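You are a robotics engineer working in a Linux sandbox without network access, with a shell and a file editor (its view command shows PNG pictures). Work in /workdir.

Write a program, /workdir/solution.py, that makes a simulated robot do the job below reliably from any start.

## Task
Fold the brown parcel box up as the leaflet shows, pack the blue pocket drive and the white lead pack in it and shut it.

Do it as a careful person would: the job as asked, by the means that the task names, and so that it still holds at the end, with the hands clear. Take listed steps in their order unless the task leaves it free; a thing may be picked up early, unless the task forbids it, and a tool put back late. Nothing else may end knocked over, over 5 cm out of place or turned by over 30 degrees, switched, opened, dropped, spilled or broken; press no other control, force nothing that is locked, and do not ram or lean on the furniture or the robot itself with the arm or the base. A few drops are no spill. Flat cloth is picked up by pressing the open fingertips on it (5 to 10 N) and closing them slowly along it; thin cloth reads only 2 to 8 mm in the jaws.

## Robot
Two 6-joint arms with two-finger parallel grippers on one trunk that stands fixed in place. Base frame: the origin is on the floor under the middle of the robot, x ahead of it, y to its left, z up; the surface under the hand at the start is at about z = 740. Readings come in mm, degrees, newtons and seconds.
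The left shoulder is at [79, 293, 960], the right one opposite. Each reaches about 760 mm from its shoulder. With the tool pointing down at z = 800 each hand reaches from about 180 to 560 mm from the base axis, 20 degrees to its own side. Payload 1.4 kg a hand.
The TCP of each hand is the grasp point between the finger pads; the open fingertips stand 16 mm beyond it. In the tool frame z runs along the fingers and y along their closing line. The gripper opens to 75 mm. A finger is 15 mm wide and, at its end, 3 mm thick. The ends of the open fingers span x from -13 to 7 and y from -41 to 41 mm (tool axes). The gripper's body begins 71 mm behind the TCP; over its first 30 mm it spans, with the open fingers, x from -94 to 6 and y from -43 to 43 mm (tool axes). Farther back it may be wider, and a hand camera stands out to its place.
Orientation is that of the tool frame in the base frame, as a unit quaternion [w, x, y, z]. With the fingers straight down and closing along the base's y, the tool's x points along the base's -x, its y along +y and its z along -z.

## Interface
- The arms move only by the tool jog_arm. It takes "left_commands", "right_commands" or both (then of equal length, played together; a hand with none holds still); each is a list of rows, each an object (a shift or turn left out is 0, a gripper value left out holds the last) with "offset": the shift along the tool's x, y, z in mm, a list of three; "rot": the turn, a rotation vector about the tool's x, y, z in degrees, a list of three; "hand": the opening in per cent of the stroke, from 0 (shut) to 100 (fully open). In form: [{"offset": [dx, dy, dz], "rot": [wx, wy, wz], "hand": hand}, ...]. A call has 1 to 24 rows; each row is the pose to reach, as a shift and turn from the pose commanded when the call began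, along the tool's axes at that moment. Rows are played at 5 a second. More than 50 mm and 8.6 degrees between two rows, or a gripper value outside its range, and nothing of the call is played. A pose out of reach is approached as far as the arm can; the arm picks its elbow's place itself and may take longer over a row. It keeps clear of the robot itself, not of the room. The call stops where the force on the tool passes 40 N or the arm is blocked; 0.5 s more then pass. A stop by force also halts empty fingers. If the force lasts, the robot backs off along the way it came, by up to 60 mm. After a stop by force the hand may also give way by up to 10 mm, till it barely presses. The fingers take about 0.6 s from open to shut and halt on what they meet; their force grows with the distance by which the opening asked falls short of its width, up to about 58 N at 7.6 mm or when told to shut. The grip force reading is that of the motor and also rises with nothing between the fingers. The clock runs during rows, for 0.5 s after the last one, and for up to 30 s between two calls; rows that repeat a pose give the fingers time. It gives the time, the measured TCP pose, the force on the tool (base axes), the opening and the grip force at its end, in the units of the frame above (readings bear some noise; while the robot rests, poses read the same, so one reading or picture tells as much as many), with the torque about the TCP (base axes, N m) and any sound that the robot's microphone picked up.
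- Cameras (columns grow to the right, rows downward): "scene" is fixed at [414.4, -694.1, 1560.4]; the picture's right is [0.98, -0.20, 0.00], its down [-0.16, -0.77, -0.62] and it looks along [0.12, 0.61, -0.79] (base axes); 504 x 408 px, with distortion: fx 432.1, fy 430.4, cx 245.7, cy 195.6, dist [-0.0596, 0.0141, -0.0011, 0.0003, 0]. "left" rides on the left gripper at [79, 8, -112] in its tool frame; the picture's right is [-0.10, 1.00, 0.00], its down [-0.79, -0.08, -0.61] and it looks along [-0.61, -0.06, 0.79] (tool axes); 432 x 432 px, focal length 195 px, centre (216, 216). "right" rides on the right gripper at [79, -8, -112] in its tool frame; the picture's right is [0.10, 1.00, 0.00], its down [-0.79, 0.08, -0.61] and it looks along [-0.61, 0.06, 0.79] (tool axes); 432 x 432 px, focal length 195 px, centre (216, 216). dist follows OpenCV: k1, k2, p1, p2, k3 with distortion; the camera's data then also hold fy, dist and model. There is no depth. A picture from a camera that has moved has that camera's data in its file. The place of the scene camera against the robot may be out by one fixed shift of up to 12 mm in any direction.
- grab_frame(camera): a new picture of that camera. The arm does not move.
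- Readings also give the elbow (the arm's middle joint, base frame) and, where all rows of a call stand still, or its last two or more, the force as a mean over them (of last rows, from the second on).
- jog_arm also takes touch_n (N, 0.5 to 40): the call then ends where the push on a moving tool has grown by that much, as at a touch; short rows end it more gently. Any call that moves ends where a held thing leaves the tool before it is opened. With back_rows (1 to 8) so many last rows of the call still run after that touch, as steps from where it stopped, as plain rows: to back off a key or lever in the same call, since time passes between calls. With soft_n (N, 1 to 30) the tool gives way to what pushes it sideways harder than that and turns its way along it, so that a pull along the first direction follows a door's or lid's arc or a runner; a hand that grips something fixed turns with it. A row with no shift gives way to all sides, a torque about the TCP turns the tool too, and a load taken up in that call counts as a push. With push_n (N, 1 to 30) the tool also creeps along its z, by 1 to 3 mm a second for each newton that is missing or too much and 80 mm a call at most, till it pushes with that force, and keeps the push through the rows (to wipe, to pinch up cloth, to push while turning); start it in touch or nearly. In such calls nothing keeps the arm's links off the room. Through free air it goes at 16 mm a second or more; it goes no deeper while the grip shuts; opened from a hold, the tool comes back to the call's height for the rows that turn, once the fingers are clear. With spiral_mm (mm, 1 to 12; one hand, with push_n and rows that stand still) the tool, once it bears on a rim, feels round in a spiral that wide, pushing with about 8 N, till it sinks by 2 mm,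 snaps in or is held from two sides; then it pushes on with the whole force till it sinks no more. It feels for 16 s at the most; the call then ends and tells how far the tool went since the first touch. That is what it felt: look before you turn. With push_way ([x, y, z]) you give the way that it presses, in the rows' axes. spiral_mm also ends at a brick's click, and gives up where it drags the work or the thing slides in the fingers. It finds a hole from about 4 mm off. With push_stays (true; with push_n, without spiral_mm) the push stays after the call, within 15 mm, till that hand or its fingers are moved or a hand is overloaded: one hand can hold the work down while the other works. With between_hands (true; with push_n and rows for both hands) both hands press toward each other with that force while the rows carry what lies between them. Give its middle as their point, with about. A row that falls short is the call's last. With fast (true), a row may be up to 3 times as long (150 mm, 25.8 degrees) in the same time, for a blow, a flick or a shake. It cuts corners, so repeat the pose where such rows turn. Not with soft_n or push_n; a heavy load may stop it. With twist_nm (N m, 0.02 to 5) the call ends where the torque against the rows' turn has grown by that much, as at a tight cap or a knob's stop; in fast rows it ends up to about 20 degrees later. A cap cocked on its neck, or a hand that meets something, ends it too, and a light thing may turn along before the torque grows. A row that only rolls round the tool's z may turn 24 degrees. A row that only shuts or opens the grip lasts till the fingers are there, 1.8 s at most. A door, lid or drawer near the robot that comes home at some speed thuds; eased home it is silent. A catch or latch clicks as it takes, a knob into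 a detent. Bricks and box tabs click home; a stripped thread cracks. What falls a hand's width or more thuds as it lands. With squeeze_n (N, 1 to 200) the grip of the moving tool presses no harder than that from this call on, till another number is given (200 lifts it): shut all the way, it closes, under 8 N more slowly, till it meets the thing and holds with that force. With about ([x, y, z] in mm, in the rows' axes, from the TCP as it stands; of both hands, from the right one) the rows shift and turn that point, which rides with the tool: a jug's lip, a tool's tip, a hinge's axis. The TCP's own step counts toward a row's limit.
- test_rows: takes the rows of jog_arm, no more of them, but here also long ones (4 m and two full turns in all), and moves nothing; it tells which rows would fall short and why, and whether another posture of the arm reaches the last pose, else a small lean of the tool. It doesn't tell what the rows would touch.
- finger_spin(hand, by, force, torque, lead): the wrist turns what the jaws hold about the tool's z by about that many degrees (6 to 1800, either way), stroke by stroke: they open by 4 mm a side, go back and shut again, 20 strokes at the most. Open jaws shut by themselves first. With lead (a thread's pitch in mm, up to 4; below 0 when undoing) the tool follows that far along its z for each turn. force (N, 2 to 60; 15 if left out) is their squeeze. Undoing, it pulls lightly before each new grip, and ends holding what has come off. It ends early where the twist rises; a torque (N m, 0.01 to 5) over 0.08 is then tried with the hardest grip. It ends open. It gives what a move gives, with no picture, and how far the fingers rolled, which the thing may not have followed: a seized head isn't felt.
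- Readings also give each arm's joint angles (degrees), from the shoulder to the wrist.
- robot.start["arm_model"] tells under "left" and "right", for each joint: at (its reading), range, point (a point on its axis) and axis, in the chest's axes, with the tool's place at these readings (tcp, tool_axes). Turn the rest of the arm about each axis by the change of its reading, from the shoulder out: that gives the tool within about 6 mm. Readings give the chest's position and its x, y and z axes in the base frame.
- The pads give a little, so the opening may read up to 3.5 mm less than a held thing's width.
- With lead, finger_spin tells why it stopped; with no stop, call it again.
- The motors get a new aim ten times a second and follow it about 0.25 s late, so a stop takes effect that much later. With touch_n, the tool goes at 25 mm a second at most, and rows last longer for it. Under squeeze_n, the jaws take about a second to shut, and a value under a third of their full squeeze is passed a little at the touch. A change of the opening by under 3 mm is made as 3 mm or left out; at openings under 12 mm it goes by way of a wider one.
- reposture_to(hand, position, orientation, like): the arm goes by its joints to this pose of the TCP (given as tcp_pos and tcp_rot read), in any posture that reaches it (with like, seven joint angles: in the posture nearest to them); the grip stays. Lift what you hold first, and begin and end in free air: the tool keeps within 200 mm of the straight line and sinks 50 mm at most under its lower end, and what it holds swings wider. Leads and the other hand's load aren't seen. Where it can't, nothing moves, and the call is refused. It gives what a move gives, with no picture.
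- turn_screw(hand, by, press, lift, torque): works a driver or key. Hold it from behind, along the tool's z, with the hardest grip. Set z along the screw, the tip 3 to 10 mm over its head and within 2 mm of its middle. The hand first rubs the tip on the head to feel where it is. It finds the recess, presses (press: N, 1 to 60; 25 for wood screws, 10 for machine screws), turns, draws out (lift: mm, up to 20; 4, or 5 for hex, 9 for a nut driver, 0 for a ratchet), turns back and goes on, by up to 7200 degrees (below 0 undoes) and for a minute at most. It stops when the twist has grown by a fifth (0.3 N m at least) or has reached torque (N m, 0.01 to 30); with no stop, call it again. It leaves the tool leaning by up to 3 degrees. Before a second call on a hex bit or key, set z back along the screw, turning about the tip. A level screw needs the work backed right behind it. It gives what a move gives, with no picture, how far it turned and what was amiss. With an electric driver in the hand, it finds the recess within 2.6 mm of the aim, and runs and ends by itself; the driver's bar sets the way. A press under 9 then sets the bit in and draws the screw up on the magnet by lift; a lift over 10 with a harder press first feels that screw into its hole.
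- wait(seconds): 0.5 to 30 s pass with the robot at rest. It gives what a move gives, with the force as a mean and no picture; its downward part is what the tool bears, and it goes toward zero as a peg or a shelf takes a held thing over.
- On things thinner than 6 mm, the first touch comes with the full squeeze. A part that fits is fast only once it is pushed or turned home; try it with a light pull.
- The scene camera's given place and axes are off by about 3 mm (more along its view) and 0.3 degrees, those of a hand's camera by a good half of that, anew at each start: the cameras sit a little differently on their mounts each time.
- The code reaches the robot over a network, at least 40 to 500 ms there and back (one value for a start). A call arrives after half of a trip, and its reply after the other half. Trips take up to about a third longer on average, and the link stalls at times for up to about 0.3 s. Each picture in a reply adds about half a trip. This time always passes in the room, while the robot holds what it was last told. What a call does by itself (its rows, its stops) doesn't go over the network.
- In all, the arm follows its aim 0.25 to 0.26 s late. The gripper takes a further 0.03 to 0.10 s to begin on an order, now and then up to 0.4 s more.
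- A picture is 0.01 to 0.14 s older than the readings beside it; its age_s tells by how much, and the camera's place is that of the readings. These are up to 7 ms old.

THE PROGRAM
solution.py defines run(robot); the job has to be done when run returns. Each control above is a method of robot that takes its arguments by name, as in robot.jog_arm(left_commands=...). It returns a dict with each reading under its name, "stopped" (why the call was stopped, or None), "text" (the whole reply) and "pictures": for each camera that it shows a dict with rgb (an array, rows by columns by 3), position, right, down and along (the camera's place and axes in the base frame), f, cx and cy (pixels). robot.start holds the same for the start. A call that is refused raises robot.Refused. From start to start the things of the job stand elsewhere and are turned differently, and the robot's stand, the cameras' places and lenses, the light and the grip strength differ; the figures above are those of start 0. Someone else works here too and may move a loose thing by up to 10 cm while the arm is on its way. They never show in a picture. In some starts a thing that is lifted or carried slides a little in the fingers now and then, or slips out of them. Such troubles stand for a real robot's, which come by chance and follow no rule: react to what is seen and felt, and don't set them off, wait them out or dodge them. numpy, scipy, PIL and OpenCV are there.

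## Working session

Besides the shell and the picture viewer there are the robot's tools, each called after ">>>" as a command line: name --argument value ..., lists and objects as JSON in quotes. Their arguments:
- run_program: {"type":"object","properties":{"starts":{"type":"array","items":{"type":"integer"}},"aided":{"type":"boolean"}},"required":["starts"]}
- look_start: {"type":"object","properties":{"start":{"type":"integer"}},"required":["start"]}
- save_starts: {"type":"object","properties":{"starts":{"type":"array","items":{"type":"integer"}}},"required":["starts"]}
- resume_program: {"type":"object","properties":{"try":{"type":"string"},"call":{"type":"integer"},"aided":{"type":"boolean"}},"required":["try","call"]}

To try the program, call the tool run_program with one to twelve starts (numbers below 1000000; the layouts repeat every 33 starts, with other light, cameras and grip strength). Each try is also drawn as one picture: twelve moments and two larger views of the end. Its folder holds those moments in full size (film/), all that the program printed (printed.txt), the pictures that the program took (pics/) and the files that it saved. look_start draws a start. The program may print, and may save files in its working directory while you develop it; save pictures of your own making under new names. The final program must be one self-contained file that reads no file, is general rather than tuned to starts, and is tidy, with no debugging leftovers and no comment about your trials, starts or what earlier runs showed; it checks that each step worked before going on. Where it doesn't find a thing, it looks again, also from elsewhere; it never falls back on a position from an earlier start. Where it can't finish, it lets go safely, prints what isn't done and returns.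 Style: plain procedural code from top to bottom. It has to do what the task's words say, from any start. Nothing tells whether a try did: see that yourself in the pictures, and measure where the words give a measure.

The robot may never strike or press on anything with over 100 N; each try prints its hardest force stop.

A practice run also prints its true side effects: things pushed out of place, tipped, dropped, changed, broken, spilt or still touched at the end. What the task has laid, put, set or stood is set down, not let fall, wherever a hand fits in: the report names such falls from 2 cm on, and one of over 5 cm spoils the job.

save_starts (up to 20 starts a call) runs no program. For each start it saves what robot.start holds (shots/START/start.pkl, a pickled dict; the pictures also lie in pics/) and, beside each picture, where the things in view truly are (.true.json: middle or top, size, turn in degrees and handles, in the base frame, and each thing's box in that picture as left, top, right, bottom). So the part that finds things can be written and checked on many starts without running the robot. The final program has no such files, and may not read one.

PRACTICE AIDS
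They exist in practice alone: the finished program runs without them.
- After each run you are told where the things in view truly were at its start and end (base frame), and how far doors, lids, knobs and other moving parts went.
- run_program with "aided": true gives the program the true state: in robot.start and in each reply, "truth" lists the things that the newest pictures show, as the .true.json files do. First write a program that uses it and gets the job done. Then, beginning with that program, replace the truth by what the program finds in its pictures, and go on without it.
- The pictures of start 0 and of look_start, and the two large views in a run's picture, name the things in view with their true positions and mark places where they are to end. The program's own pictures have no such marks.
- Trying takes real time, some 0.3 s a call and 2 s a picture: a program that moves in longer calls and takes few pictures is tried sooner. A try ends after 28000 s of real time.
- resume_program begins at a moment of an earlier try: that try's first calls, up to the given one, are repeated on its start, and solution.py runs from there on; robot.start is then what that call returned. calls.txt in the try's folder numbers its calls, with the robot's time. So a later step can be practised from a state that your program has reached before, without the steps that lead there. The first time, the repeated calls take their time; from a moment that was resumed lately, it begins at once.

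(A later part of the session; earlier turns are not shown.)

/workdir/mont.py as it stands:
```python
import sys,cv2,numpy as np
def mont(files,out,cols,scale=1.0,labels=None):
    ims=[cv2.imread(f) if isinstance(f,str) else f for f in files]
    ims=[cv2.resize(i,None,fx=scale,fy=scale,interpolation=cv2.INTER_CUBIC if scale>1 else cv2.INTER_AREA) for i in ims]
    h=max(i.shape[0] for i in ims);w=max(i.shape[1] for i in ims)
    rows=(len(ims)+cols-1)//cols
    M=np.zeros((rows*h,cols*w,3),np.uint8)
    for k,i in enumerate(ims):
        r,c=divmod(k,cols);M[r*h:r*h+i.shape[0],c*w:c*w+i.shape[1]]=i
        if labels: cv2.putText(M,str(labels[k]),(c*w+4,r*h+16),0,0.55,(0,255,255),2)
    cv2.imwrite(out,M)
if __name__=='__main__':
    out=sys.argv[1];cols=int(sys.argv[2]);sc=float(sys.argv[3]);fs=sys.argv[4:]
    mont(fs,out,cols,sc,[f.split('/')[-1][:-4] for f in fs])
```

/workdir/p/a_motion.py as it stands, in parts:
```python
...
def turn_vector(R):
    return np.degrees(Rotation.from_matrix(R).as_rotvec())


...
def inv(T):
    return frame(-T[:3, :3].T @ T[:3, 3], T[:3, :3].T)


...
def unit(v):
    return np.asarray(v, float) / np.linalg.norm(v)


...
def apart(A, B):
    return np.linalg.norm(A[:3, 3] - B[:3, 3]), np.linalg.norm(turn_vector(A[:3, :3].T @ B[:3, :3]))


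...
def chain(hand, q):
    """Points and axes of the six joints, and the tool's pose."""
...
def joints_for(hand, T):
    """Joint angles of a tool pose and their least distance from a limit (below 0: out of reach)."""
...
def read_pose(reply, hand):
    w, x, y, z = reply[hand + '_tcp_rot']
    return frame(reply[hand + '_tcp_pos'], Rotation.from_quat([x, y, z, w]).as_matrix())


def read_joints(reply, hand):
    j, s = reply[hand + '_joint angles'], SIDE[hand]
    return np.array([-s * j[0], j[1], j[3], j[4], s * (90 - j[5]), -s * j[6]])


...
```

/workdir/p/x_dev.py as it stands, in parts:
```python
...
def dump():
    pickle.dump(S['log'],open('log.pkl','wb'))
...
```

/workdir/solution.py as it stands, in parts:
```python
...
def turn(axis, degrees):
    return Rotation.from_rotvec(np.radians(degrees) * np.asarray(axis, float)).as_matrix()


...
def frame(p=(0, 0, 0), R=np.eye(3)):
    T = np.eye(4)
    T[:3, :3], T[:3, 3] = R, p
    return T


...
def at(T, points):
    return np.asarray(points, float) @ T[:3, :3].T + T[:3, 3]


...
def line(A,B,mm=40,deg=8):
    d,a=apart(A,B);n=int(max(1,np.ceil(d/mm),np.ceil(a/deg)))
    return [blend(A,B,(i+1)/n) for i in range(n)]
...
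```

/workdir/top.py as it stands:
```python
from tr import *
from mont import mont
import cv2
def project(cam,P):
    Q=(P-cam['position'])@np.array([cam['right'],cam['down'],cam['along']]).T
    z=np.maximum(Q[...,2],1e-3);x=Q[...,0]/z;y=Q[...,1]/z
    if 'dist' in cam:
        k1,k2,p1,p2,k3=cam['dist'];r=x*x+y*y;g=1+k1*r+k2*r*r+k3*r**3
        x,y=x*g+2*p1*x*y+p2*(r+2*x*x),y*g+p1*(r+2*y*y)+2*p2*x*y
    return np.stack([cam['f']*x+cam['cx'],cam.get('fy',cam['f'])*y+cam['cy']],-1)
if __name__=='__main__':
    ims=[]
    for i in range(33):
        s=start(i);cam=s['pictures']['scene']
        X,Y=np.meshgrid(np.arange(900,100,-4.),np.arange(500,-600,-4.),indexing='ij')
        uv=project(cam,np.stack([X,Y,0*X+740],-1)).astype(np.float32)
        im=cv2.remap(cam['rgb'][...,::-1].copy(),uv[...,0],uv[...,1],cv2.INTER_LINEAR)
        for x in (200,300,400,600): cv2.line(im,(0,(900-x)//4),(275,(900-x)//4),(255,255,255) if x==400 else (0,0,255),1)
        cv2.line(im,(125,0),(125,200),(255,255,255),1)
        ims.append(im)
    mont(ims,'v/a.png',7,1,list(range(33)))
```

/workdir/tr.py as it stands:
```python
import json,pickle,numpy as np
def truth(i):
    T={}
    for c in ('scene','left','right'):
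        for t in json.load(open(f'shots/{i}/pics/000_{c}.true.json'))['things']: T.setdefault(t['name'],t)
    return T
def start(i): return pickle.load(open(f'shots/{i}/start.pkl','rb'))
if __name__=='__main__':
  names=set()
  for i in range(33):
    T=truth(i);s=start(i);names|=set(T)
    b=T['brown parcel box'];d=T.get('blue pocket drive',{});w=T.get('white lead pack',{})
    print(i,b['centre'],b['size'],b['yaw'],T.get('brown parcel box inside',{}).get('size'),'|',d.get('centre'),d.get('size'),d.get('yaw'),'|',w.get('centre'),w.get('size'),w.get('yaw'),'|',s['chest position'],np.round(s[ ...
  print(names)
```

>>> run_program --starts '[14,7]' --aided true

```text
start 14: the program ran to its end; ended at 185 s after 93 calls; force stops 0; side effects: none; picture: runs/004_start14/film.png
truly, at the start (base frame, mm): brown parcel box middle [457.0, -95.0, 741.0], turned -170.0 degrees; blue pocket drive middle [451.0, 251.0, 748.0], turned 68.0 degrees; brown parcel box inside top [458.0, -97.0, 743.0], turned -170.0 degrees; white lead pack middle [299.0, 215.0, 750.0], turned -19.0 degrees; brown parcel box right side middle [350.0, -114.0, 741.0], turned to 0.0 degrees (shut 90.0, open 0.0); brown parcel box right front ear middle [332.0, -8.0, 741.0], turned to -0.0 degrees (shut 90.0, open 0.0); brown parcel box front wall middle [439.0, 9.0, 741.0], turned to -0.0 degrees (shut 90.0, open 0.0); brown parcel box right back ear middle [368.0, -218.0, 741.0], turned to 0.0 degrees (shut 90.0, open 0.0); brown parcel box wall top middle [435.0, 37.0, 741.0], turned to -0.0 degrees (shut 90.0, open 0.0); brown parcel box inner wall middle [430.0, 64.0, 741.0], turned to 0.0 degrees (shut 90.0, open 0.0); brown parcel box back wall middle [475.0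, -200.0, 741.0], turned to -0.0 degrees (shut 90.0, open 0.0); brown parcel box left side middle [565.0, -77.0, 741.0], turned to 0.0 degrees (shut 90.0, open 0.0); brown parcel box left front ear middle [546.0, 29.0, 741.0], turned to -0.0 degrees (shut 90.0, open 0.0); brown parcel box right lid wing middle [396.0, -320.0, 741.0], turned to 0.0 degrees (shut 90.0, open 0.0); brown parcel box left back ear middle [582.0, -181.0, 741.0], turned to 0.0 degrees (shut 90.0, open 0.0); brown parcel box lid middle [493.0, -300.0, 741.0], turned to 0.0 degrees (shut 90.0, open 0.0)
truly, at the end (base frame, mm): brown parcel box middle [457.0, -95.0, 741.0], turned -170.0 degrees; blue pocket drive middle [451.0, 251.0, 748.0], turned 68.0 degrees; brown parcel box inside top [458.0, -97.0, 743.0], turned -170.0 degrees; white lead pack middle [299.0, 215.0, 750.0], turned -19.0 degrees; brown parcel box right back ear middle [368.0, -218.0, 741.0], turned to 0.0 degrees (shut 90.0, open 0.0); brown parcel box right side middle [350.0, -114.0, 741.0], turned to 0.0 degrees (shut 90.0, open 0.0); brown parcel box back wall middle [475.0, -200.0, 741.0], turned to -0.0 degrees (shut 90.0, open 0.0); brown parcel box right lid wing middle [396.0, -320.0, 741.0], turned to 0.0 degrees (shut 90.0, open 0.0); brown parcel box lid middle [493.0, -300.0, 741.0], turned to 0.0 degrees (shut 90.0, open 0.0); brown parcel box right front ear middle [332.0, -8.0, 741.0], turned to -0.0 degrees (shut 90.0, open 0.0); brown parcel box left back ear middle [582.0, -181.0, 741.0], turned to 0.0 degrees (shut 90.0, open 0.0); brown parcel box front wall middle [439.0, 9.0, 741.0], turned to -0.0 degrees (shut 90.0, open 0.0); brown parcel box left side middle [565.0, -77.0, 741.0], turned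 to 0.0 degrees (shut 90.0, open 0.0); brown parcel box left lid wing middle [590.0, -286.0, 741.0], turned to 0.0 degrees (shut 90.0, open 0.0); brown parcel box wall top middle [435.0, 37.0, 741.0], turned to -0.0 degrees (shut 90.0, open 0.0); brown parcel box lid flap middle [509.0, -395.0, 741.0], turned to 0.0 degrees (shut 90.0, open 0.0)
truly, parts that move: brown parcel box right side turns from 90 (shut) to 0 (open) degrees: 0 at the start, 0 to 0 on the way, 0 at the end; brown parcel box right front ear turns from 90 (shut) to 0 (open) degrees: -0 at the start, -0 to -0 on the way, -0 at the end; brown parcel box front wall turns from 90 (shut) to 0 (open) degrees: -0 at the start, -0 to -0 on the way, -0 at the end; brown parcel box right back ear turns from 90 (shut) to 0 (open) degrees: 0 at the start, 0 to 0 on the way, 0 at the end; brown parcel box wall top turns from 90 (shut) to 0 (open) degrees: -0 at the start, -0 to -0 on the way, -0 at the end; brown parcel box inner wall turns from 90 (shut) to 0 (open) degrees: 0 at the start, 0 to 0 on the way, 0 at the end; brown parcel box back wall turns from 90 (shut) to 0 (open) degrees: -0 at the start, -0 to -0 on the way, -0 at the end; brown parcel box left side turns from 90 (shut) to 0 (open) degrees: 0 at the start, 0 to 0 on the way, 0 at the end

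start 7: the program ran to its end; ended at 200 s after 95 calls; force stops 0; side effects: none; picture: runs/004_start7/film.png
truly, at the start (base frame, mm): brown parcel box middle [483.0, -44.0, 741.0], turned -172.0 degrees; blue pocket drive middle [561.0, 262.0, 748.0], turned -153.0 degrees; brown parcel box inside top [484.0, -45.0, 743.0], turned -172.0 degrees; white lead pack middle [374.0, 235.0, 750.0], turned -160.0 degrees; brown parcel box right lid wing middle [414.0, -265.0, 741.0], turned to 0.0 degrees (shut 90.0, open 0.0); brown parcel box lid flap middle [525.0, -344.0, 741.0], turned to 0.0 degrees (shut 90.0, open 0.0); brown parcel box right back ear middle [390.0, -163.0, 741.0], turned to 0.0 degrees (shut 90.0, open 0.0); brown parcel box lid middle [512.0, -249.0, 741.0], turned to 0.0 degrees (shut 90.0, open 0.0); brown parcel box back wall middle [498.0, -149.0, 741.0], turned to -0.0 degrees (shut 90.0, open 0.0); brown parcel box left lid wing middle [609.0, -239.0, 741.0], turned to 0.0 degrees (shut 90.0, open 0.0); brown parcel box right side middle [376.0, -58.0, 741.0], turned to 0.0 degrees (shut 90.0, open 0.0)
truly, at the end (base frame, mm): brown parcel box middle [483.0, -44.0, 741.0], turned -172.0 degrees; blue pocket drive middle [561.0, 262.0, 748.0], turned -153.0 degrees; brown parcel box inside top [484.0, -45.0, 743.0], turned -172.0 degrees; brown parcel box right side middle [376.0, -58.0, 741.0], turned to 0.0 degrees (shut 90.0, open 0.0); brown parcel box right front ear middle [361.0, 48.0, 741.0], turned to -0.0 degrees (shut 90.0, open 0.0); brown parcel box right back ear middle [390.0, -163.0, 741.0], turned to 0.0 degrees (shut 90.0, open 0.0); brown parcel box front wall middle [469.0, 62.0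, 741.0], turned to -0.0 degrees (shut 90.0, open 0.0); brown parcel box back wall middle [498.0, -149.0, 741.0], turned to -0.0 degrees (shut 90.0, open 0.0); brown parcel box wall top middle [465.0, 89.0, 741.0], turned to -0.0 degrees (shut 90.0, open 0.0); brown parcel box inner wall middle [461.0, 117.0, 741.0], turned to 0.0 degrees (shut 90.0, open 0.0); brown parcel box left side middle [591.0, -29.0, 741.0], turned to 0.0 degrees (shut 90.0, open 0.0); brown parcel box right lid wing middle [414.0, -265.0, 741.0], turned to 0.0 degrees (shut 90.0, open 0.0); brown parcel box left front ear middle [576.0, 78.0, 741.0], turned to -0.0 degrees (shut 90.0, open 0.0); brown parcel box lid middle [512.0, -249.0, 741.0], turned to 0.0 degrees (shut 90.0, open 0.0); brown parcel box left back ear middle [605.0, -134.0, 741.0], turned to 0.0 degrees (shut 90.0, open 0.0); brown parcel box left lid wing middle [609.0, -239.0, 741.0], turned to 0.0 degrees (shut 90.0, open 0.0)
truly, parts that move: brown parcel box right lid wing turns from 90 (shut) to 0 (open) degrees: 0 at the start, 0 to 0 on the way, 0 at the end; brown parcel box lid flap turns from 90 (shut) to 0 (open) degrees: 0 at the start, 0 to 0 on the way, 0 at the end; brown parcel box right back ear turns from 90 (shut) to 0 (open) degrees: 0 at the start, 0 to 0 on the way, 0 at the end; brown parcel box lid turns from 90 (shut) to 0 (open) degrees: 0 at the start, 0 to 0 on the way, 0 at the end; brown parcel box back wall turns from 90 (shut) to 0 (open) degrees: -0 at the start, -0 to -0 on the way, -0 at the end; brown parcel box left lid wing turns from 90 (shut) to 0 (open) degrees: 0 at the start, 0 to 0 on the way, 0 at the end; brown parcel box right side turns from 90 (shut) to 0 (open) degrees: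 0 at the start, 0 to 0 on the way, 0 at the end; brown parcel box front wall turns from 90 (shut) to 0 (open) degrees: -0 at the start, -0 to -0 on the way, -0 at the end
```

```bash
cd /workdir; ls runs/*/
```

```text
runs/003_start0/:
calls.txt
film
film.png
pics
printed.txt
solution.py

runs/004_start14/:
calls.txt
film
film.png
log.pkl
pics
printed.txt
solution.py

runs/004_start7/:
calls.txt
film
film.png
log.pkl
pics
printed.txt
solution.py
```

```bash
cd /workdir; cat runs/004_start14/printed.txt | head; cat > ov.py <<'E'
import sys,pickle,cv2,numpy as np
from solution import *
from top import project
from mont import mont
half=[(0,-183),(76,-183),(78,-137),(83,-130),(83,-81.6),(86,-78.3),(86,-136.7),(122,-136.7),(132,-126),(133,-78),(133,78),(132,122),(122,133),(86,133),(86,78),(83,81.6),(83,130.6),(95,140),(117.5,180),(117.5,260),(79.4,283),(70,323.5),(0,323.5)]
out=np.array([(x,y,3) for x,y in half]+[(-x,y,3) for x,y in half[::-1]])
L=pickle.load(open(sys.argv[1]+'/log.pkl','rb'))
ims=[]
for e in L[:12]:
    t=[t for t in e['truth'] if t['name']=='brown parcel box'] or [t for t in L[0]['last']['truth'] if t['name']=='brown parcel box']
    B=frame([*t[0]['centre'][:2],740],turn(Z,t[0]['yaw']))
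    im=e['pic']['rgb'][...,::-1].copy()
    P=np.concatenate([np.linspace(a,b,20) for a,b in zip(out,out[1:])])
    for u,v in project(e['pic'],at(B,P)):
        if 0<=u<431 and 0<=v<431: im[int(v),int(u)]=(0,255,255)
    ims.append(im)
mont(ims,'v/a.png',4,1)
E
python3 ov.py runs/004_start14
```

```text
(no output)
```

View /workdir/v/a.png

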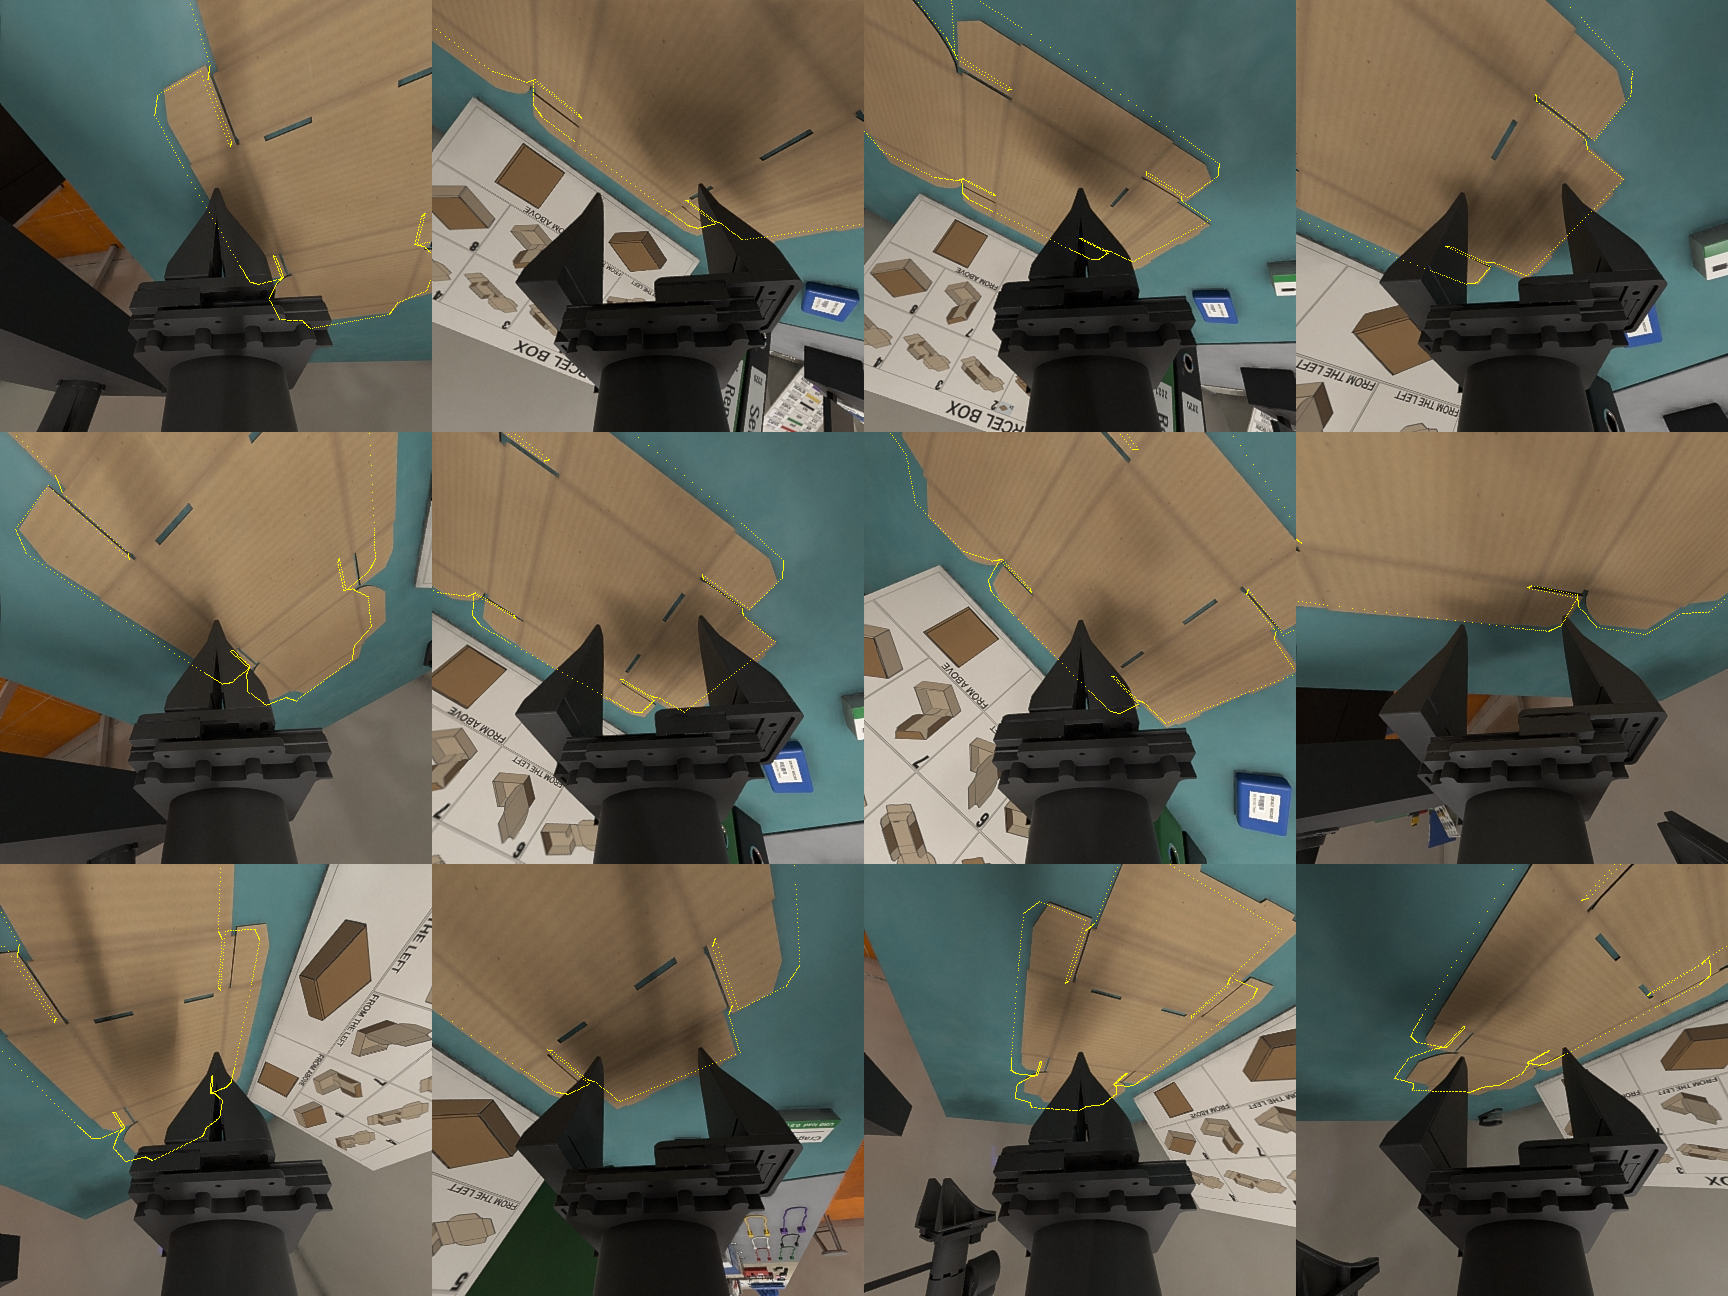

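```bash
cd /workdir; cat > tmpl.py <<'E'
from tr import *
from solution import *
from top import project
K=3
xs=np.arange(-150,150,1/K);ys=np.arange(-200,340,1/K)
Xg,Yg=np.meshgrid(xs,ys,indexing='ij')
def rectify(cam,B,z=2.):
    uv=project(cam,at(B,np.stack([Xg,Yg,0*Xg+z],-1))).astype(np.float32)
    return cv2.remap(cam['rgb'][...,::-1].copy(),uv[...,0],uv[...,1],cv2.INTER_CUBIC)
def brown(im):
    f=im.astype(np.float32)+4
    return np.clip((np.log(f[...,2]/f[...,0])+.1)/.55,0,1)
half=[(0,-183),(76,-183),(78,-137),(83,-130),(83,-81.6),(86,-78.3),(86,-136.7),(122,-136.7),(132,-126),(133,-78),(133,78),(132,122),(122,133),(86,133),(86,78),(83,81.6),(83,130.6),(95,140),(117.5,180),(117.5,260),(79.4,283),(70,323.5),(0,323.5)]
out=np.array(half+[(-x,y) for x,y in half[::-1]])
M=np.zeros(Xg.shape,np.float32);cv2.fillPoly(M,[np.round((out[:,::-1]+[200,150])*K).astype(np.int32)],1)
acc=[]
for i in (3,6,7,8,14,19,21,24,25,27,31,15,23):
    b=truth(i)['brown parcel box'];B=frame([*b['centre'][:2],740],turn(Z,b['yaw']))
    im=rectify(start(i)['pictures']['scene'],B)
    W=np.eye(2,3,dtype=np.float32)
    _,W=cv2.findTransformECC(cv2.GaussianBlur(M,(0,0),6),cv2.GaussianBlur(brown(im),(0,0),6),W,cv2.MOTION_EUCLIDEAN,(3,60,1e-5))
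    print(i,(W[:,2]/K).round(1),W[0,1].round(4))
    acc.append(cv2.warpAffine(im,W,im.shape[1::-1],flags=cv2.WARP_INVERSE_MAP|1))
A=np.median(acc,0).astype(np.uint8)
for y in range(-200,340,20): cv2.line(A,((y+200)*K,0),((y+200)*K,900),(255,255,255) if y%100==0 else (120,120,120),1);cv2.putText(A,str(y),((y+200)*K+2,12),0,.4,(0,255,255))
for x in range(-140,150,20): cv2.line(A,(0,(x+150)*K),(1620,(x+150)*K),(255,255,255) if x%100==0 else (120,120,120),1);cv2.putText(A,str(x),(2,(x+150)*K-2),0,.4,(0,255,255))
cv2.imwrite('v/a.png',A)
E
python3 tmpl.py
```

```text
3 [ 0.5 -0.9] 1e-04
6 [ -2.8 -15.3] 0.0079
7 [-6.3 -3.2] -0.0032
8 [-6.5 13.6] 0.004
14 [-0.6  6.5] -0.0046
19 [-3.1 -5.2] -0.0084
21 [-0.2 -6.8] -0.0035
24 [-6.6 -6.3] 0.0012
25 [-6.4  7.1] -0.0016
27 [-5.   0.6] 0.0004
31 [-5.5  6.3] 0.0043
15 [-5.6 -3.3] -0.0004
23 [10.6  5.6] 0.007
```

View /workdir/v/a.png

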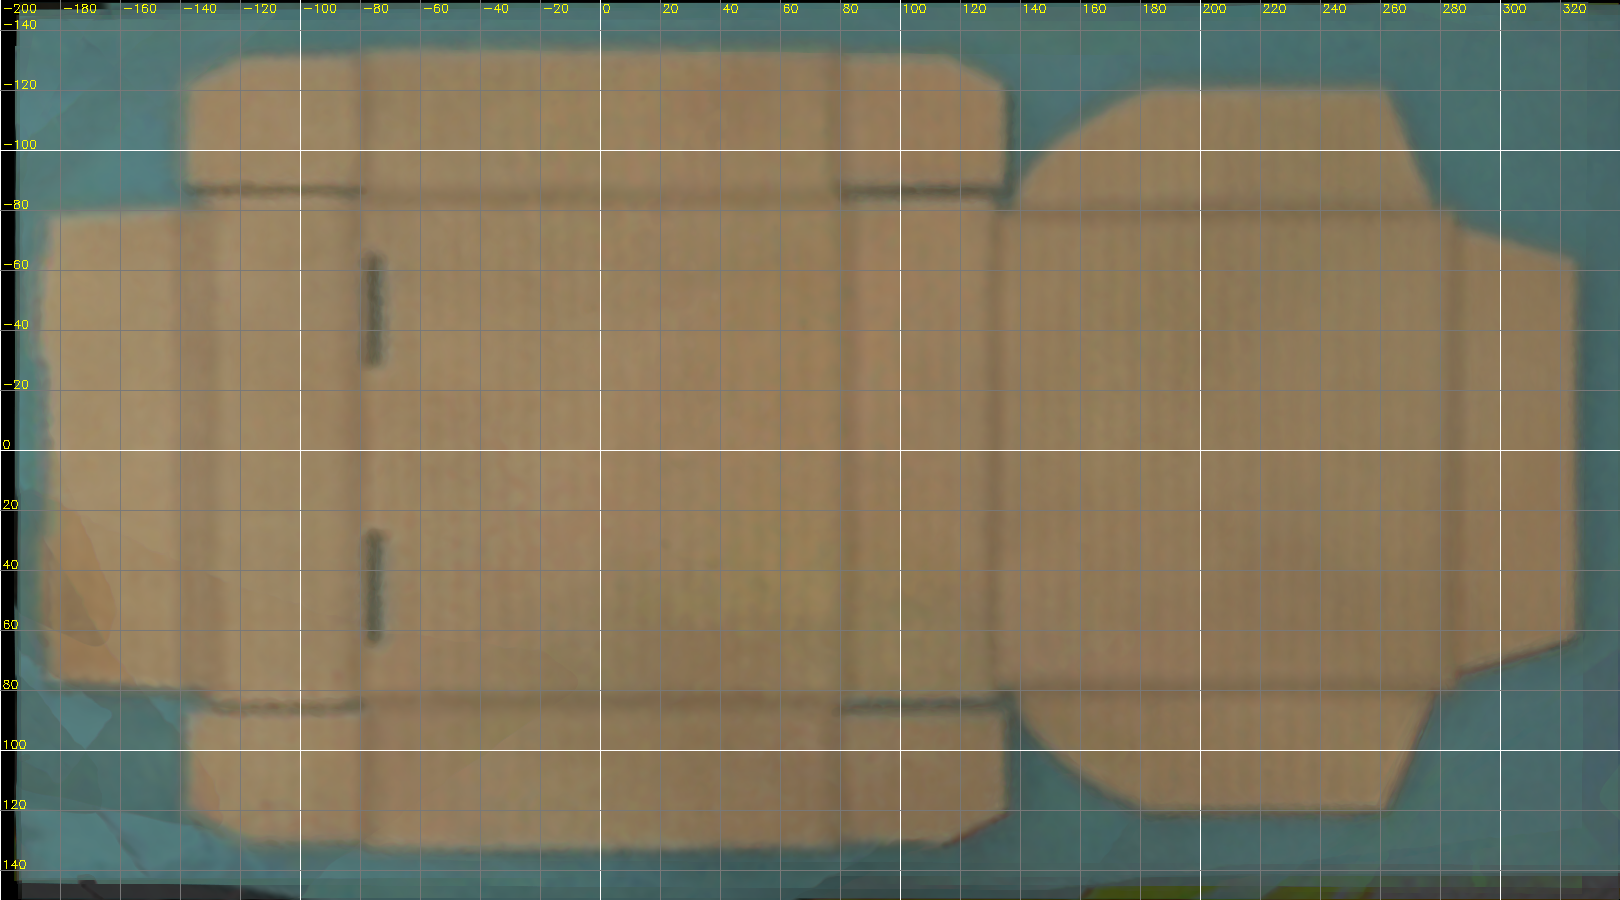

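```bash
cd /workdir; cat > p/b_model.py <<'E'
# The blank in its own frame: x across, y from the front wall to the lid, z up from the card's mid-plane.
CARD = 3.0
HALF_X, HALF_Y, WALL, EAR_Y, LID_Y, FLAP_Y, WING_X = 84.0, 81.6, 49.0, 78.3, 130.6, 283.5, 79.4


def both_halves(half):
    return half + [(-x, y) for x, y in half[::-1]]


def list_panels():
    """name: (parent, point on the crease, crease axis, outline), parents first."""
    panels = {
        'base': (None, None, None, both_halves([(84, -81.6), (84, 81.6)])),
        'front': ('base', (0, -81.6), -X, both_halves([(84, -130.6), (84, -81.6)])),
        'top': ('front', (0, -130.6), -X, both_halves([(81, -137.3), (81, -130.6)])),
        'inner': ('top', (0, -137.3), -X, both_halves([(29, -184), (32, -187), (60, -187), (63, -184),
                                                       (77.5, -184), (80.5, -137.3)])),
        'back': ('base', (0, 81.6), X, both_halves([(84, 81.6), (84, 130.6)])),
        'lid': ('back', (0, 130.6), X, both_halves([(79.4, 130.6), (79.4, 283.5)])),
        'flap': ('lid', (0, 283.5), X, both_halves([(75, 283.5), (62, 323.5)])),
    }
    for s, mark in ((1, '+'), (-1, '-')):
        shapes = {
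            'side': ('base', (84, 0), -s * Y, [(84, -78.3), (133, -78.3), (133, 78.3), (84, 78.3)]),
            'fear': ('side' + mark, (0, -78.3), -X, [(87, -137.5), (121, -137.5), (131.5, -120), (131.5, -78.3),
                                                     (87, -78.3)]),
            'bear': ('side' + mark, (0, 78.3), X, [(87, 78.3), (131.5, 78.3), (131.5, 116), (121, 134), (87, 134)]),
            'wing': ('lid', (79.4, 0), -s * Y, [(79.4, 137), (92, 142), (103, 153), (120, 180), (120, 261),
                                                (79.4, 277)]),
        }
        for name, (parent, point, axis, outline) in shapes.items():
            panels[name + mark] = (parent, (s * point[0], point[1]), axis, [(s * x, y) for x, y in outline[::s]])
    return panels


PANELS = list_panels()
SLOTS = [[(s * x, y) for x, y in [(28, -78), (28, -72.5), (64, -72.5), (64, -78)][::s]] for s in (1, -1)]


def panel_frames(angles):
    """Each panel's frame in the box's frame, for crease angles in degrees (0 is flat)."""
    frames = {}
    for name, (parent, point, axis, _) in PANELS.items():
        if parent is None:
            frames[name] = frame((0, 0, CARD / 2))
        else:
            R, p = turn(axis, angles.get(name, 0.0)), np.array([*point, 0.0])
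            frames[name] = frames[parent] @ frame(p - R @ p, R)
    return frames


def edge_samples(step):
    """Points along all cut edges and slots: panel number, point, outward normal."""
    owner, points, normals = [], [], []
    for k, (name, panel) in enumerate(PANELS.items()):
        for outline in [panel[3]] + (SLOTS if name == 'base' else []):
            corners = np.array([(x, y, 0.0) for x, y in outline])
            for a, b in zip(corners, np.roll(corners, -1, 0)):
                n = int(np.linalg.norm(b - a) / step + 0.3)
                for i in range(n):
                    owner.append(k)
                    points.append(a + (b - a) * (i + 0.5) / n)
                    normals.append(np.cross(unit(b - a), Z))
    return np.array(owner), np.array(points), np.array(normals)


def inside_outline(points, outline):
    x, y = points[:, 0], points[:, 1]
    inside = np.zeros(len(points), bool)
    for (x0, y0), (x1, y1) in zip(outline, outline[1:] + outline[:1]):
        if y0 != y1:
            inside ^= ((y0 > y) != (y1 > y)) & (x < x0 + (y - y0) * (x1 - x0) / (y1 - y0))
    return inside


def first_hit(eye, points, frames):
    """How far along each ray from the eye (1 is at its point) the box is first met; inf where it is missed."""
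    nearest = np.full(len(points), np.inf)
    for name, F in frames.items():
        back = inv(F)
        e, p = at(back, eye), at(back, points)
        slope = np.where(np.abs(p[:, 2] - e[2]) < 1e-9, 1e-9, p[:, 2] - e[2])
        for face in (-CARD / 2, CARD / 2):
            t = (face - e[2]) / slope
            hit = e + t[:, None] * (p - e)
            met = (t > 0) & inside_outline(hit, PANELS[name][3])
            if name == 'base':
                for slot in SLOTS:
                    met &= ~inside_outline(hit, slot)
            nearest = np.where(met, np.minimum(nearest, t), nearest)
    return nearest


def camera_pose(picture):
    u, _, vt = np.linalg.svd(np.column_stack([picture['right'], picture['down'], picture['along']]))
    return frame(picture['position'], u @ vt)


def pixels(picture, points):
    """Pixel places of points given in the camera's frame."""
    depth = np.maximum(points[..., 2], 1.0)
    x, y = points[..., 0] / depth, points[..., 1] / depth
    if 'dist' in picture:
        k1, k2, p1, p2, k3 = picture['dist']
        r = np.minimum(x * x + y * y, 1.5)
        g = 1 + k1 * r + k2 * r**2 + k3 * r**3
        x, y = x * g + 2 * p1 * x * y + p2 * (r + 2 * x * x), y * g + p1 * (r + 2 * y * y) + 2 * p2 * x * y
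    return np.stack([picture['f'] * x + picture['cx'], picture.get('fy', picture['f']) * y + picture['cy']], -1)


def sample(image, uv):
    uv = uv.astype(np.float32)
    return cv2.remap(image, uv[..., 0], uv[..., 1], cv2.INTER_LINEAR, borderMode=cv2.BORDER_CONSTANT)
E
cat > cal1.py <<'E'
import sys,pickle,cv2,numpy as np
for f in ('a_motion','b_model'): exec(open(f'p/{f}.py').read())
from mont import mont
OWN,PTS,NRM=edge_samples(4.)
NAMES=list(PANELS)
def silhouette(pic,V,frames):
    "V: box->camera. returns sample idx, local pts, uv, normal"
    F=np.array([frames[n] for n in NAMES])[OWN]
    tf=lambda P:np.einsum('nij,nj->ni',F[:,:3,:3],P)+F[:,:3,3]
    px=lambda P:pixels(pic,at(V,tf(P)))
    uv=px(PTS);t=px(PTS+np.cross(Z,NRM))-uv;n=np.stack([t[:,1],-t[:,0]],1);n/=np.linalg.norm(n,axis=1)[:,None]+1e-9
    n*=np.sign(((px(PTS+NRM)-uv)*n).sum(1))[:,None]
    face=np.sign(((px(PTS+Z)-uv)*n).sum(1))
    P=PTS+face[:,None]*Z*CARD/2
    uv=px(P);eye=inv(V)[:3,3];W=tf(P);C=at(V,W)
    outc=C+np.column_stack([n,0*face])*(C[:,2:]/pic['f'])*2.5
    ok=(C[:,2]>20)&np.isinf(first_hit(eye,at(inv(V),outc),frames))&(uv>6).all(1)&(uv<np.array(pic['rgb'].shape[1::-1])-7).all(1)
    return np.nonzero(ok)[0],P[ok],uv[ok],n[ok]
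def find(pic,uv,n,rng):
    im=pic['rgb'].astype(np.float32)
    s=np.arange(-rng-3,rng+3.01,.5)
    prof=sample(im,uv[:,None]+s[None,:,None]*n[:,None])
    c=(prof[...,0]-prof[...,1])/(prof.sum(-1)+20)*3
    ins=(c[:,:-12]+c[:,1:-11]+c[:,2:-10])/3;outs=(c[:,12:]+c[:,11:-1]+c[:,10:-2])/3
    g=(c[:,4:-8]-c[:,8:-4])
    sc=np.where((ins>.1)&(ins<.45)&(outs<-.12),g*(1-.3*np.abs(s[6:-6])/rng),0)
    k=sc.argmax(1);i=np.arange(len(k));ok=sc[i,k]>.05
    lin=prof[...,0]-prof[...,1]
    w=np.stack([lin[i,k+j] for j in range(13)],1)
    a=w[:,:3].mean(1);b=w[:,-3:].mean(1)
    fr=np.clip((w-b[:,None])/(a-b+1e-6)[:,None],0,1).sum(1)
    d=s[k]+(fr-.5)*.5
    return d,ok
def fit(pic,V0,frames,wr=1/5.,wt=1/15.):
    x=np.zeros(6)
    mk=lambda x:frame(x[3:],turn(x[:3],1))@V0
    for rng in (25,16,10,6,3,3):
        V=mk(x);idx,P,uv,n=silhouette(pic,V,frames);d,ok=find(pic,uv,n,rng)
        W=P[ok]+Z*1.5;tg=(uv+d[:,None]*n)[ok];n=n[ok]
        res=lambda x:np.concatenate([((pixels(pic,at(mk(x),W))-tg)*n).sum(1),x[:3]*wr,x[3:]*wt])
        r=least_squares(res,x,loss='cauchy',f_scale=max(rng/6,.6));x=r.x
    return mk(x),r,idx[ok],P[ok],tg,n
if __name__=='__main__':
  out=[]
  for run in sys.argv[1:]:
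    L=pickle.load(open(run+'/log.pkl','rb'))
    t=[t for t in L[0]['last']['truth'] if t['name']=='brown parcel box'][0]
    B=frame([*t['centre'][:2],740],turn(Z,t['yaw']));fr=panel_frames({});ims=[]
    for e in L:
        pic=e['pic'];C=camera_pose(pic);V,r,idx,P,tg,n=fit(pic,inv(C)@B,fr)
        Ct=B@inv(V);h=e['cam'];T=read_pose(e['last'],h);Tt=Ct@inv(C)@T
        cov=np.linalg.inv(r.jac.T@r.jac)*.25
        rms=np.sqrt(np.mean(np.minimum(r.fun[:-6]**2,4)))
        print(h[0],len(idx),'rms %.2f'%rms,'dp',(Tt[:3,3]-T[:3,3]).round(1),'dr',turn_vector(Tt[:3,:3]@T[:3,:3].T).round(1),'cmd',(T[:3,3]-e['cmd'][h][:3,3]).round(1),round(apart(T,e['cmd'][h])[1],1))
        out.append(dict(run=run,h=h,V=V,B=B,C=C,T=T,Tt=Tt,q=read_joints(e['last'],h),cov=cov,idx=idx,P=P,tg=tg,n=n,rms=rms,cmd=e['cmd'][h],pic=pic,last=e['last']))
  pickle.dump(out,open('cal.pkl','wb'))
E
python3 cal1.py runs/004_start14 runs/004_start7 | awk 'NR%2==1'
```

```text
l 127 rms 0.60 dp [-4.3  1.2 -5.5] dr [-3.6  3.3 -0.2] cmd [-0.7 -1.7 -0. ] 0.3
l 255 rms 0.32 dp [-4.9  3.4  0.8] dr [-2.5  2.5 -1.6] cmd [ 0.2 -0.  -0.3] 0.2
l 237 rms 0.49 dp [-3.3  3.2 -6.2] dr [-2.3  2.8 -1.8] cmd [ 0.   0.3 -1.2] 0.2
l 225 rms 0.33 dp [-2.6  7.5  6.4] dr [-3.5  1.  -1.9] cmd [-1.3 -0.5  0.8] 0.5
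l 216 rms 0.39 dp [-3.9  3.4 -4.4] dr [-2.4  1.9 -2.6] cmd [-0.9 -0.4 -0.9] 0.3
l 289 rms 0.36 dp [-4.1  3.   1.2] dr [-2.8  1.2 -2.1] cmd [-0.7  0.4 -1.7] 0.4
l 136 rms 0.32 dp [-1.1  3.7 -1.3] dr [-3.3  3.  -1.3] cmd [-0.9  0.1 -0.3] 0.4
l 234 rms 0.43 dp [-3.1  4.3  1.6] dr [-3.   1.5 -2.5] cmd [-0.4  0.8 -1.3] 0.1
l 182 rms 0.42 dp [-1.4  2.9 -1.7] dr [-3.4  3.8 -1.3] cmd [ 0.6  1.1 -1.9] 0.3
l 287 rms 0.41 dp [-4.8  3.   3.4] dr [-3.   0.6 -2.5] cmd [-0.8  0.6 -2.1] 0.6
l 255 rms 0.46 dp [-0.8  6.   2. ] dr [-3.8  1.4 -1.6] cmd [ 1.   0.4 -0.1] 0.4
r 195 rms 0.41 dp [-1.9 -9.6 -3.7] dr [-0.9  2.9 -4.5] cmd [0.  0.4 0.3] 0.2
r 147 rms 0.29 dp [-7.2 -2.4 -1.7] dr [-0.   2.7 -3.7] cmd [ 0.2 -1.  -0. ] 0.3
r 191 rms 0.41 dp [4.4 2.4 2.3] dr [-1.5  5.6 -2.7] cmd [-0.1 -0.   0.8] 0.5
r 247 rms 0.34 dp [-2.5 -7.4 -2.9] dr [-1.5  5.3 -3.8] cmd [ 0.  -0.2 -0.2] 0.4
r 172 rms 0.35 dp [  5.8 -18.7  -5.5] dr [-1.8  0.8 -4.1] cmd [-0.5  0.2 -1.2] 0.3
r 325 rms 0.42 dp [ 1.1 -7.2  2.1] dr [-3.5  1.8 -4.2] cmd [ 0.1 -0.3  1.8] 0.3
r 185 rms 0.31 dp [  2.4 -12.3  -0. ] dr [-4.1  0.3 -4.3] cmd [ 0.2  1.1 -1.2] 0.2
r 216 rms 0.43 dp [ -1.2 -10.7  -6.1] dr [-0.6  3.2 -4.2] cmd [-0.1 -0.9 -0.8] 0.7
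r 214 rms 0.34 dp [-0.1 -8.1 -5.2] dr [-3.1  1.2 -4.4] cmd [-0.  -0.4  0.9] 0.4
r 232 rms 0.49 dp [  0.3 -11.3   2.7] dr [-2.1  0.4 -4. ] cmd [-0.5 -0.5  0.8] 0.3
r 200 rms 0.35 dp [ 1.7 -3.8 -2.1] dr [-2.3  2.2 -4.1] cmd [-1.   0.1 -1.5] 0.3
l 169 rms 0.42 dp [-0.1  8.5 -5.3] dr [ 2.   3.4 -1.1] cmd [-1.2 -0.6  1.3] 0.2
l 249 rms 0.47 dp [ 6.9  9.3 -7.8] dr [ 4.6  2.4 -0.7] cmd [ 0.9 -0.8  0.1] 0.4
l 208 rms 0.58 dp [ 1.1 10.8 -6.9] dr [ 3.2  2.7 -0.7] cmd [ 0.3 -0.3  1.5] 0.3
l 161 rms 0.37 dp [ 3.1  9.2 -2.6] dr [ 2.5  3.1 -1. ] cmd [-0.2 -1.1  1.2] 0.5
l 163 rms 0.62 dp [ -1.3  15.5 -13.7] dr [ 4.5  2.8 -1. ] cmd [ 0.2 -1.7  1.4] 0.3
l 272 rms 0.47 dp [ 3.  10.6 -6.5] dr [ 3.6  2.7 -0.8] cmd [ 0.7 -0.3  0.8] 0.2
l 290 rms 0.41 dp [ 0.8  5.8 -4.3] dr [ 2.8  3.  -0.9] cmd [-1.5  0.4  0.1] 0.4
l 200 rms 0.43 dp [ 2.1 13.  -7.3] dr [ 3.6  2.3 -0.8] cmd [ 1.4 -1.3  1.8] 0.5
l 209 rms 0.42 dp [ 2.5 10.  -8. ] dr [ 3.1  2.6 -1.3] cmd [-0.2  0.1  0.5] 0.2
l 268 rms 0.40 dp [ 0.6  6.6 -3.5] dr [ 2.9  2.9 -1.3] cmd [ 0.4 -0.5  1.3] 0.4
l 248 rms 0.41 dp [-1.6  4.1 -5.7] dr [ 2.6  3.4 -1.2] cmd [ 0.  -1.2  2.2] 0.5
r 279 rms 0.30 dp [-2.9 -1.5  3.1] dr [ 1.3 -0.3  0.3] cmd [-0.5  0.7 -0. ] 0.4
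r 236 rms 0.49 dp [-2.  -1.2 -1.4] dr [ 2.1  0.4 -0.6] cmd [ 0.9 -0.7 -0.5] 0.5
r 211 rms 0.28 dp [-0.6 -2.7  1.8] dr [ 1.6  0.2 -0.3] cmd [-0.7 -0.8 -1.5] 0.3
r 197 rms 0.66 dp [-1.8 -0.  -1.4] dr [ 1.9  1.  -0.2] cmd [0.1 0.7 1.1] 0.2
r 178 rms 0.38 dp [-1.4 -3.9 -4.1] dr [ 1.6  1.4 -0.4] cmd [0.1 0.7 0.5] 0.3
r 222 rms 0.32 dp [-0.4 -3.1  0.4] dr [ 2.3  0.4 -0.2] cmd [-0.1 -1.   1.3] 0.5
r 175 rms 0.38 dp [-3.1 -2.7  2.3] dr [ 1.4 -0.1  0.3] cmd [ 0.1 -0.6 -1.9] 0.5
r 149 rms 0.37 dp [-1.8 -4.2 -0.1] dr [0.9 1.3 0.6] cmd [-0.3 -0.1  0.8] 0.4
r 208 rms 0.37 dp [-1.4 -2.2 -1.8] dr [1.9 0.8 1. ] cmd [-0.3 -0.2 -0.8] 0.5
r 232 rms 0.62 dp [-0.9 -2.6 -1.4] dr [ 2.1  0.7 -0.6] cmd [-0.4 -0.1 -0.1] 0.2
r 195 rms 0.42 dp [-2.  -2.  -1.5] dr [ 1.9  0.7 -0.4] cmd [0.4 0.  0.2] 0.6
```

```bash
cd /workdir; cat > cal2.py <<'E'
import sys,pickle,cv2,numpy as np
for f in ('a_motion','b_model'): exec(open(f'p/{f}.py').read())
np.set_printoptions(suppress=True,linewidth=160,precision=2)
D=pickle.load(open('cal.pkl','rb'))
def torques(h,q):
    P,A,T=chain(h,q)
    ms=[(1.5,(P[1]+P[2])/2,1),(1.0,(P[2]+P[3])/2,2),(.5,P[3]*.5+P[4]*.5,3),(.4,at(T,[-44,0,-150]),4),(.7,at(T,[-35,0,-85]),5)]
    return np.array([sum(np.cross((c-P[j])/1000,[0,0,-9.81*m])@A[j] for m,c,k in ms if k>=j) for j in range(6)])
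groups=sorted({(d['run'],d['h']) for d in D})
for d in D:
    d['q']=joints_for(d['h'],d['T'])[0];d['tau']=torques(d['h'],d['q']);d['M']=inv(d['T'])@d['C']
    w,U=np.linalg.eigh(d['cov']+np.diag([.03**2]*3+[.15**2]*3));d['W']=(U/np.sqrt(w)).T
def model(x,d,use):
    g=groups.index((d['run'],d['h']));p=x[18+g*21:18+(g+1)*21];sh=x[:18]
    dq=p[:6]+use[0]*sh[:6]*d['tau']+use[1]*sh[6:12]*np.tanh(d['tau']/.05)+use[2]*p[15:21]*d['q']/100
    T=chain(d['h'],d['q']+dq)[2]
    B=frame([p[12],p[13],0],turn(Z,p[14]))
    return T,T@d['M']@frame(p[9:12],turn(p[6:9],1)),d['B']@B
def res(x,use):
    r=[]
    for d in D:
        T,C,B=model(x,d,use);E=(inv(C)@B)@inv(d['V'])
        r.append(d['W']@np.r_[turn_vector(E[:3,:3]),E[:3,3]])
    pri=np.r_[[1/2.]*6,[1/1.]*6,[1]*6,np.tile(np.r_[[1/3.]*6,[1/.2]*3,[1/1.5]*3,2,2,3,[1/2.]*6],len(groups))]
    return np.r_[np.concatenate(r),x*pri]
for use in ((0,0,0),(1,0,0),(1,1,0),(1,1,1)):
    r=least_squares(res,np.zeros(18+21*len(groups)),args=(use,),loss='soft_l1',f_scale=3,max_nfev=12)
    x=r.x;print(use,'cost',r.cost,'flex',x[:6],'lash',x[6:12])
    for g in range(len(groups)):
        p=x[18+g*21:18+(g+1)*21];e=[]
        for d in D:
            if (d['run'],d['h'])==groups[g]:
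                T,C,B=model(x,d,use);Tm=B@inv(d['V'])@inv(C)@T;e.append(np.r_[Tm[:3,3]-T[:3,3],turn_vector(Tm[:3,:3]@T[:3,:3].T)])
        print('  ',groups[g][1],p[:6],p[6:12],p[15:21] if use[2] else '','err',np.std(e,0))
E
time python3 cal2.py
```

```text
(0, 0, 0) cost 3471.7578548496085 flex [0. 0. 0. 0. 0. 0.] lash [0. 0. 0. 0. 0. 0.]
   left [ 1.6   0.33  0.39 -1.13  4.71  1.91] [-0.25 -0.34  0.43  0.26  1.45 -3.48]  err [1.25 0.71 1.81 0.23 0.31 0.3 ]
   right [-0.49  0.84 -0.69  3.05  1.93  3.83] [-0.2  -0.55  0.52  1.11 -1.41 -2.5 ]  err [2.09 1.55 1.55 0.45 0.21 0.26]
   left [ 0.75  1.87 -2.24  4.5  -0.42  0.86] [-0.01 -0.29  0.13  0.11  1.86  0.71]  err [1.52 1.52 1.22 0.2  0.29 0.18]
   right [-0.73 -0.13  0.67 -0.81 -1.91 -0.08] [-0.53  0.03  0.11 -0.04 -1.16 -1.79]  err [0.63 1.07 1.01 0.32 0.24 0.19]
(1, 0, 0) cost 5661.327923816855 flex [ 0.    0.05  0.02  0.49 -0.07  0.11] lash [-0. -0.  0.  0.  0.  0.]
   left [ 1.56 -1.25  1.36 -1.33  4.64  1.24] [-0.35 -0.4   0.75  0.09 -0.47 -1.22]  err [1.46 1.35 1.83 0.26 0.32 0.31]
   right [-0.38  0.39 -0.96  2.38  2.07  3.26] [ 0.01 -0.63  1.1   0.88 -0.73 -0.58]  err [2.14 2.84 2.22 0.53 0.38 0.27]
   left [ 0.55  1.1  -1.89  3.34 -0.85  0.6 ] [ 0.   -0.43  0.26  0.05  1.09  1.  ]  err [1.54 1.58 1.67 0.24 0.31 0.21]
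   right [-0.82 -0.81  0.5  -0.59 -2.01  0.  ] [-0.41  0.1  -0.03  0.08 -0.98 -0.84]  err [0.74 0.96 0.9  0.27 0.25 0.17]
(1, 1, 0) cost 5523.452969632853 flex [ 0.    0.04  0.07  0.29 -0.57  0.01] lash [-0.   -0.02 -0.47  0.13  0.12  0.22]
   left [ 1.58 -1.13  1.51 -1.33  4.68  1.29] [-0.35 -0.41  0.76  0.1  -0.52 -1.22]  err [1.42 1.31 1.84 0.27 0.32 0.29]
   right [-0.4   0.55 -0.87  2.42  2.05  3.22] [ 0.04 -0.6   1.07  0.88 -0.75 -0.57]  err [2.05 2.91 2.16 0.53 0.37 0.27]
   left [ 0.57  1.25 -1.75  3.28 -0.84  0.66] [-0.   -0.45  0.28  0.06  1.06  1.04]  err [1.54 1.62 1.68 0.24 0.31 0.19]
   right [-0.83 -0.69  0.63 -0.56 -2.02 -0.04] [-0.37  0.11 -0.07  0.08 -1.03 -0.78]  err [0.72 0.89 0.9  0.26 0.24 0.18]
(1, 1, 1) cost 3161.8143796067616 flex [ 0.    0.02 -0.01  0.65 -0.27 -0.01] lash [-0.    0.31 -0.49  0.15  0.1  -0.12]
   left [ 1.69 -1.49  2.26 -1.83  4.69  1.68] [-0.28 -0.44  0.61  0.27 -0.51 -1.16] [ 0.17  0.56 -0.25  0.58 -0.9  -0.09] err [1.28 0.93 1.62 0.27 0.36 0.29]
   right [-0.04  1.2  -1.59  3.01  1.88  3.83] [ 0.04 -0.63  0.49  1.34 -1.02 -1.47] [-1.98 -0.91  0.31  0.48  0.28 -0.07] err [1.6  1.17 1.73 0.46 0.28 0.39]
   left [ 0.21  1.58 -2.4   3.83 -0.56  0.82] [-0.   -0.28  0.11  0.24  1.68  1.46] [-1.21  0.03  0.37  0.44  0.77 -0.16] err [1.23 1.25 1.29 0.23 0.33 0.24]
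   right [-0.71 -0.97  1.23 -1.11 -1.97 -0.1 ] [-0.42  0.1  -0.01  0.05 -1.44 -0.97] [-0.26  0.4  -0.03  0.6  -0.19 -0.2 ] err [0.65 0.92 0.93 0.27 0.22 0.2 ]
real	1m45.417s
user	1m33.114s
sys	0m0.382s
```

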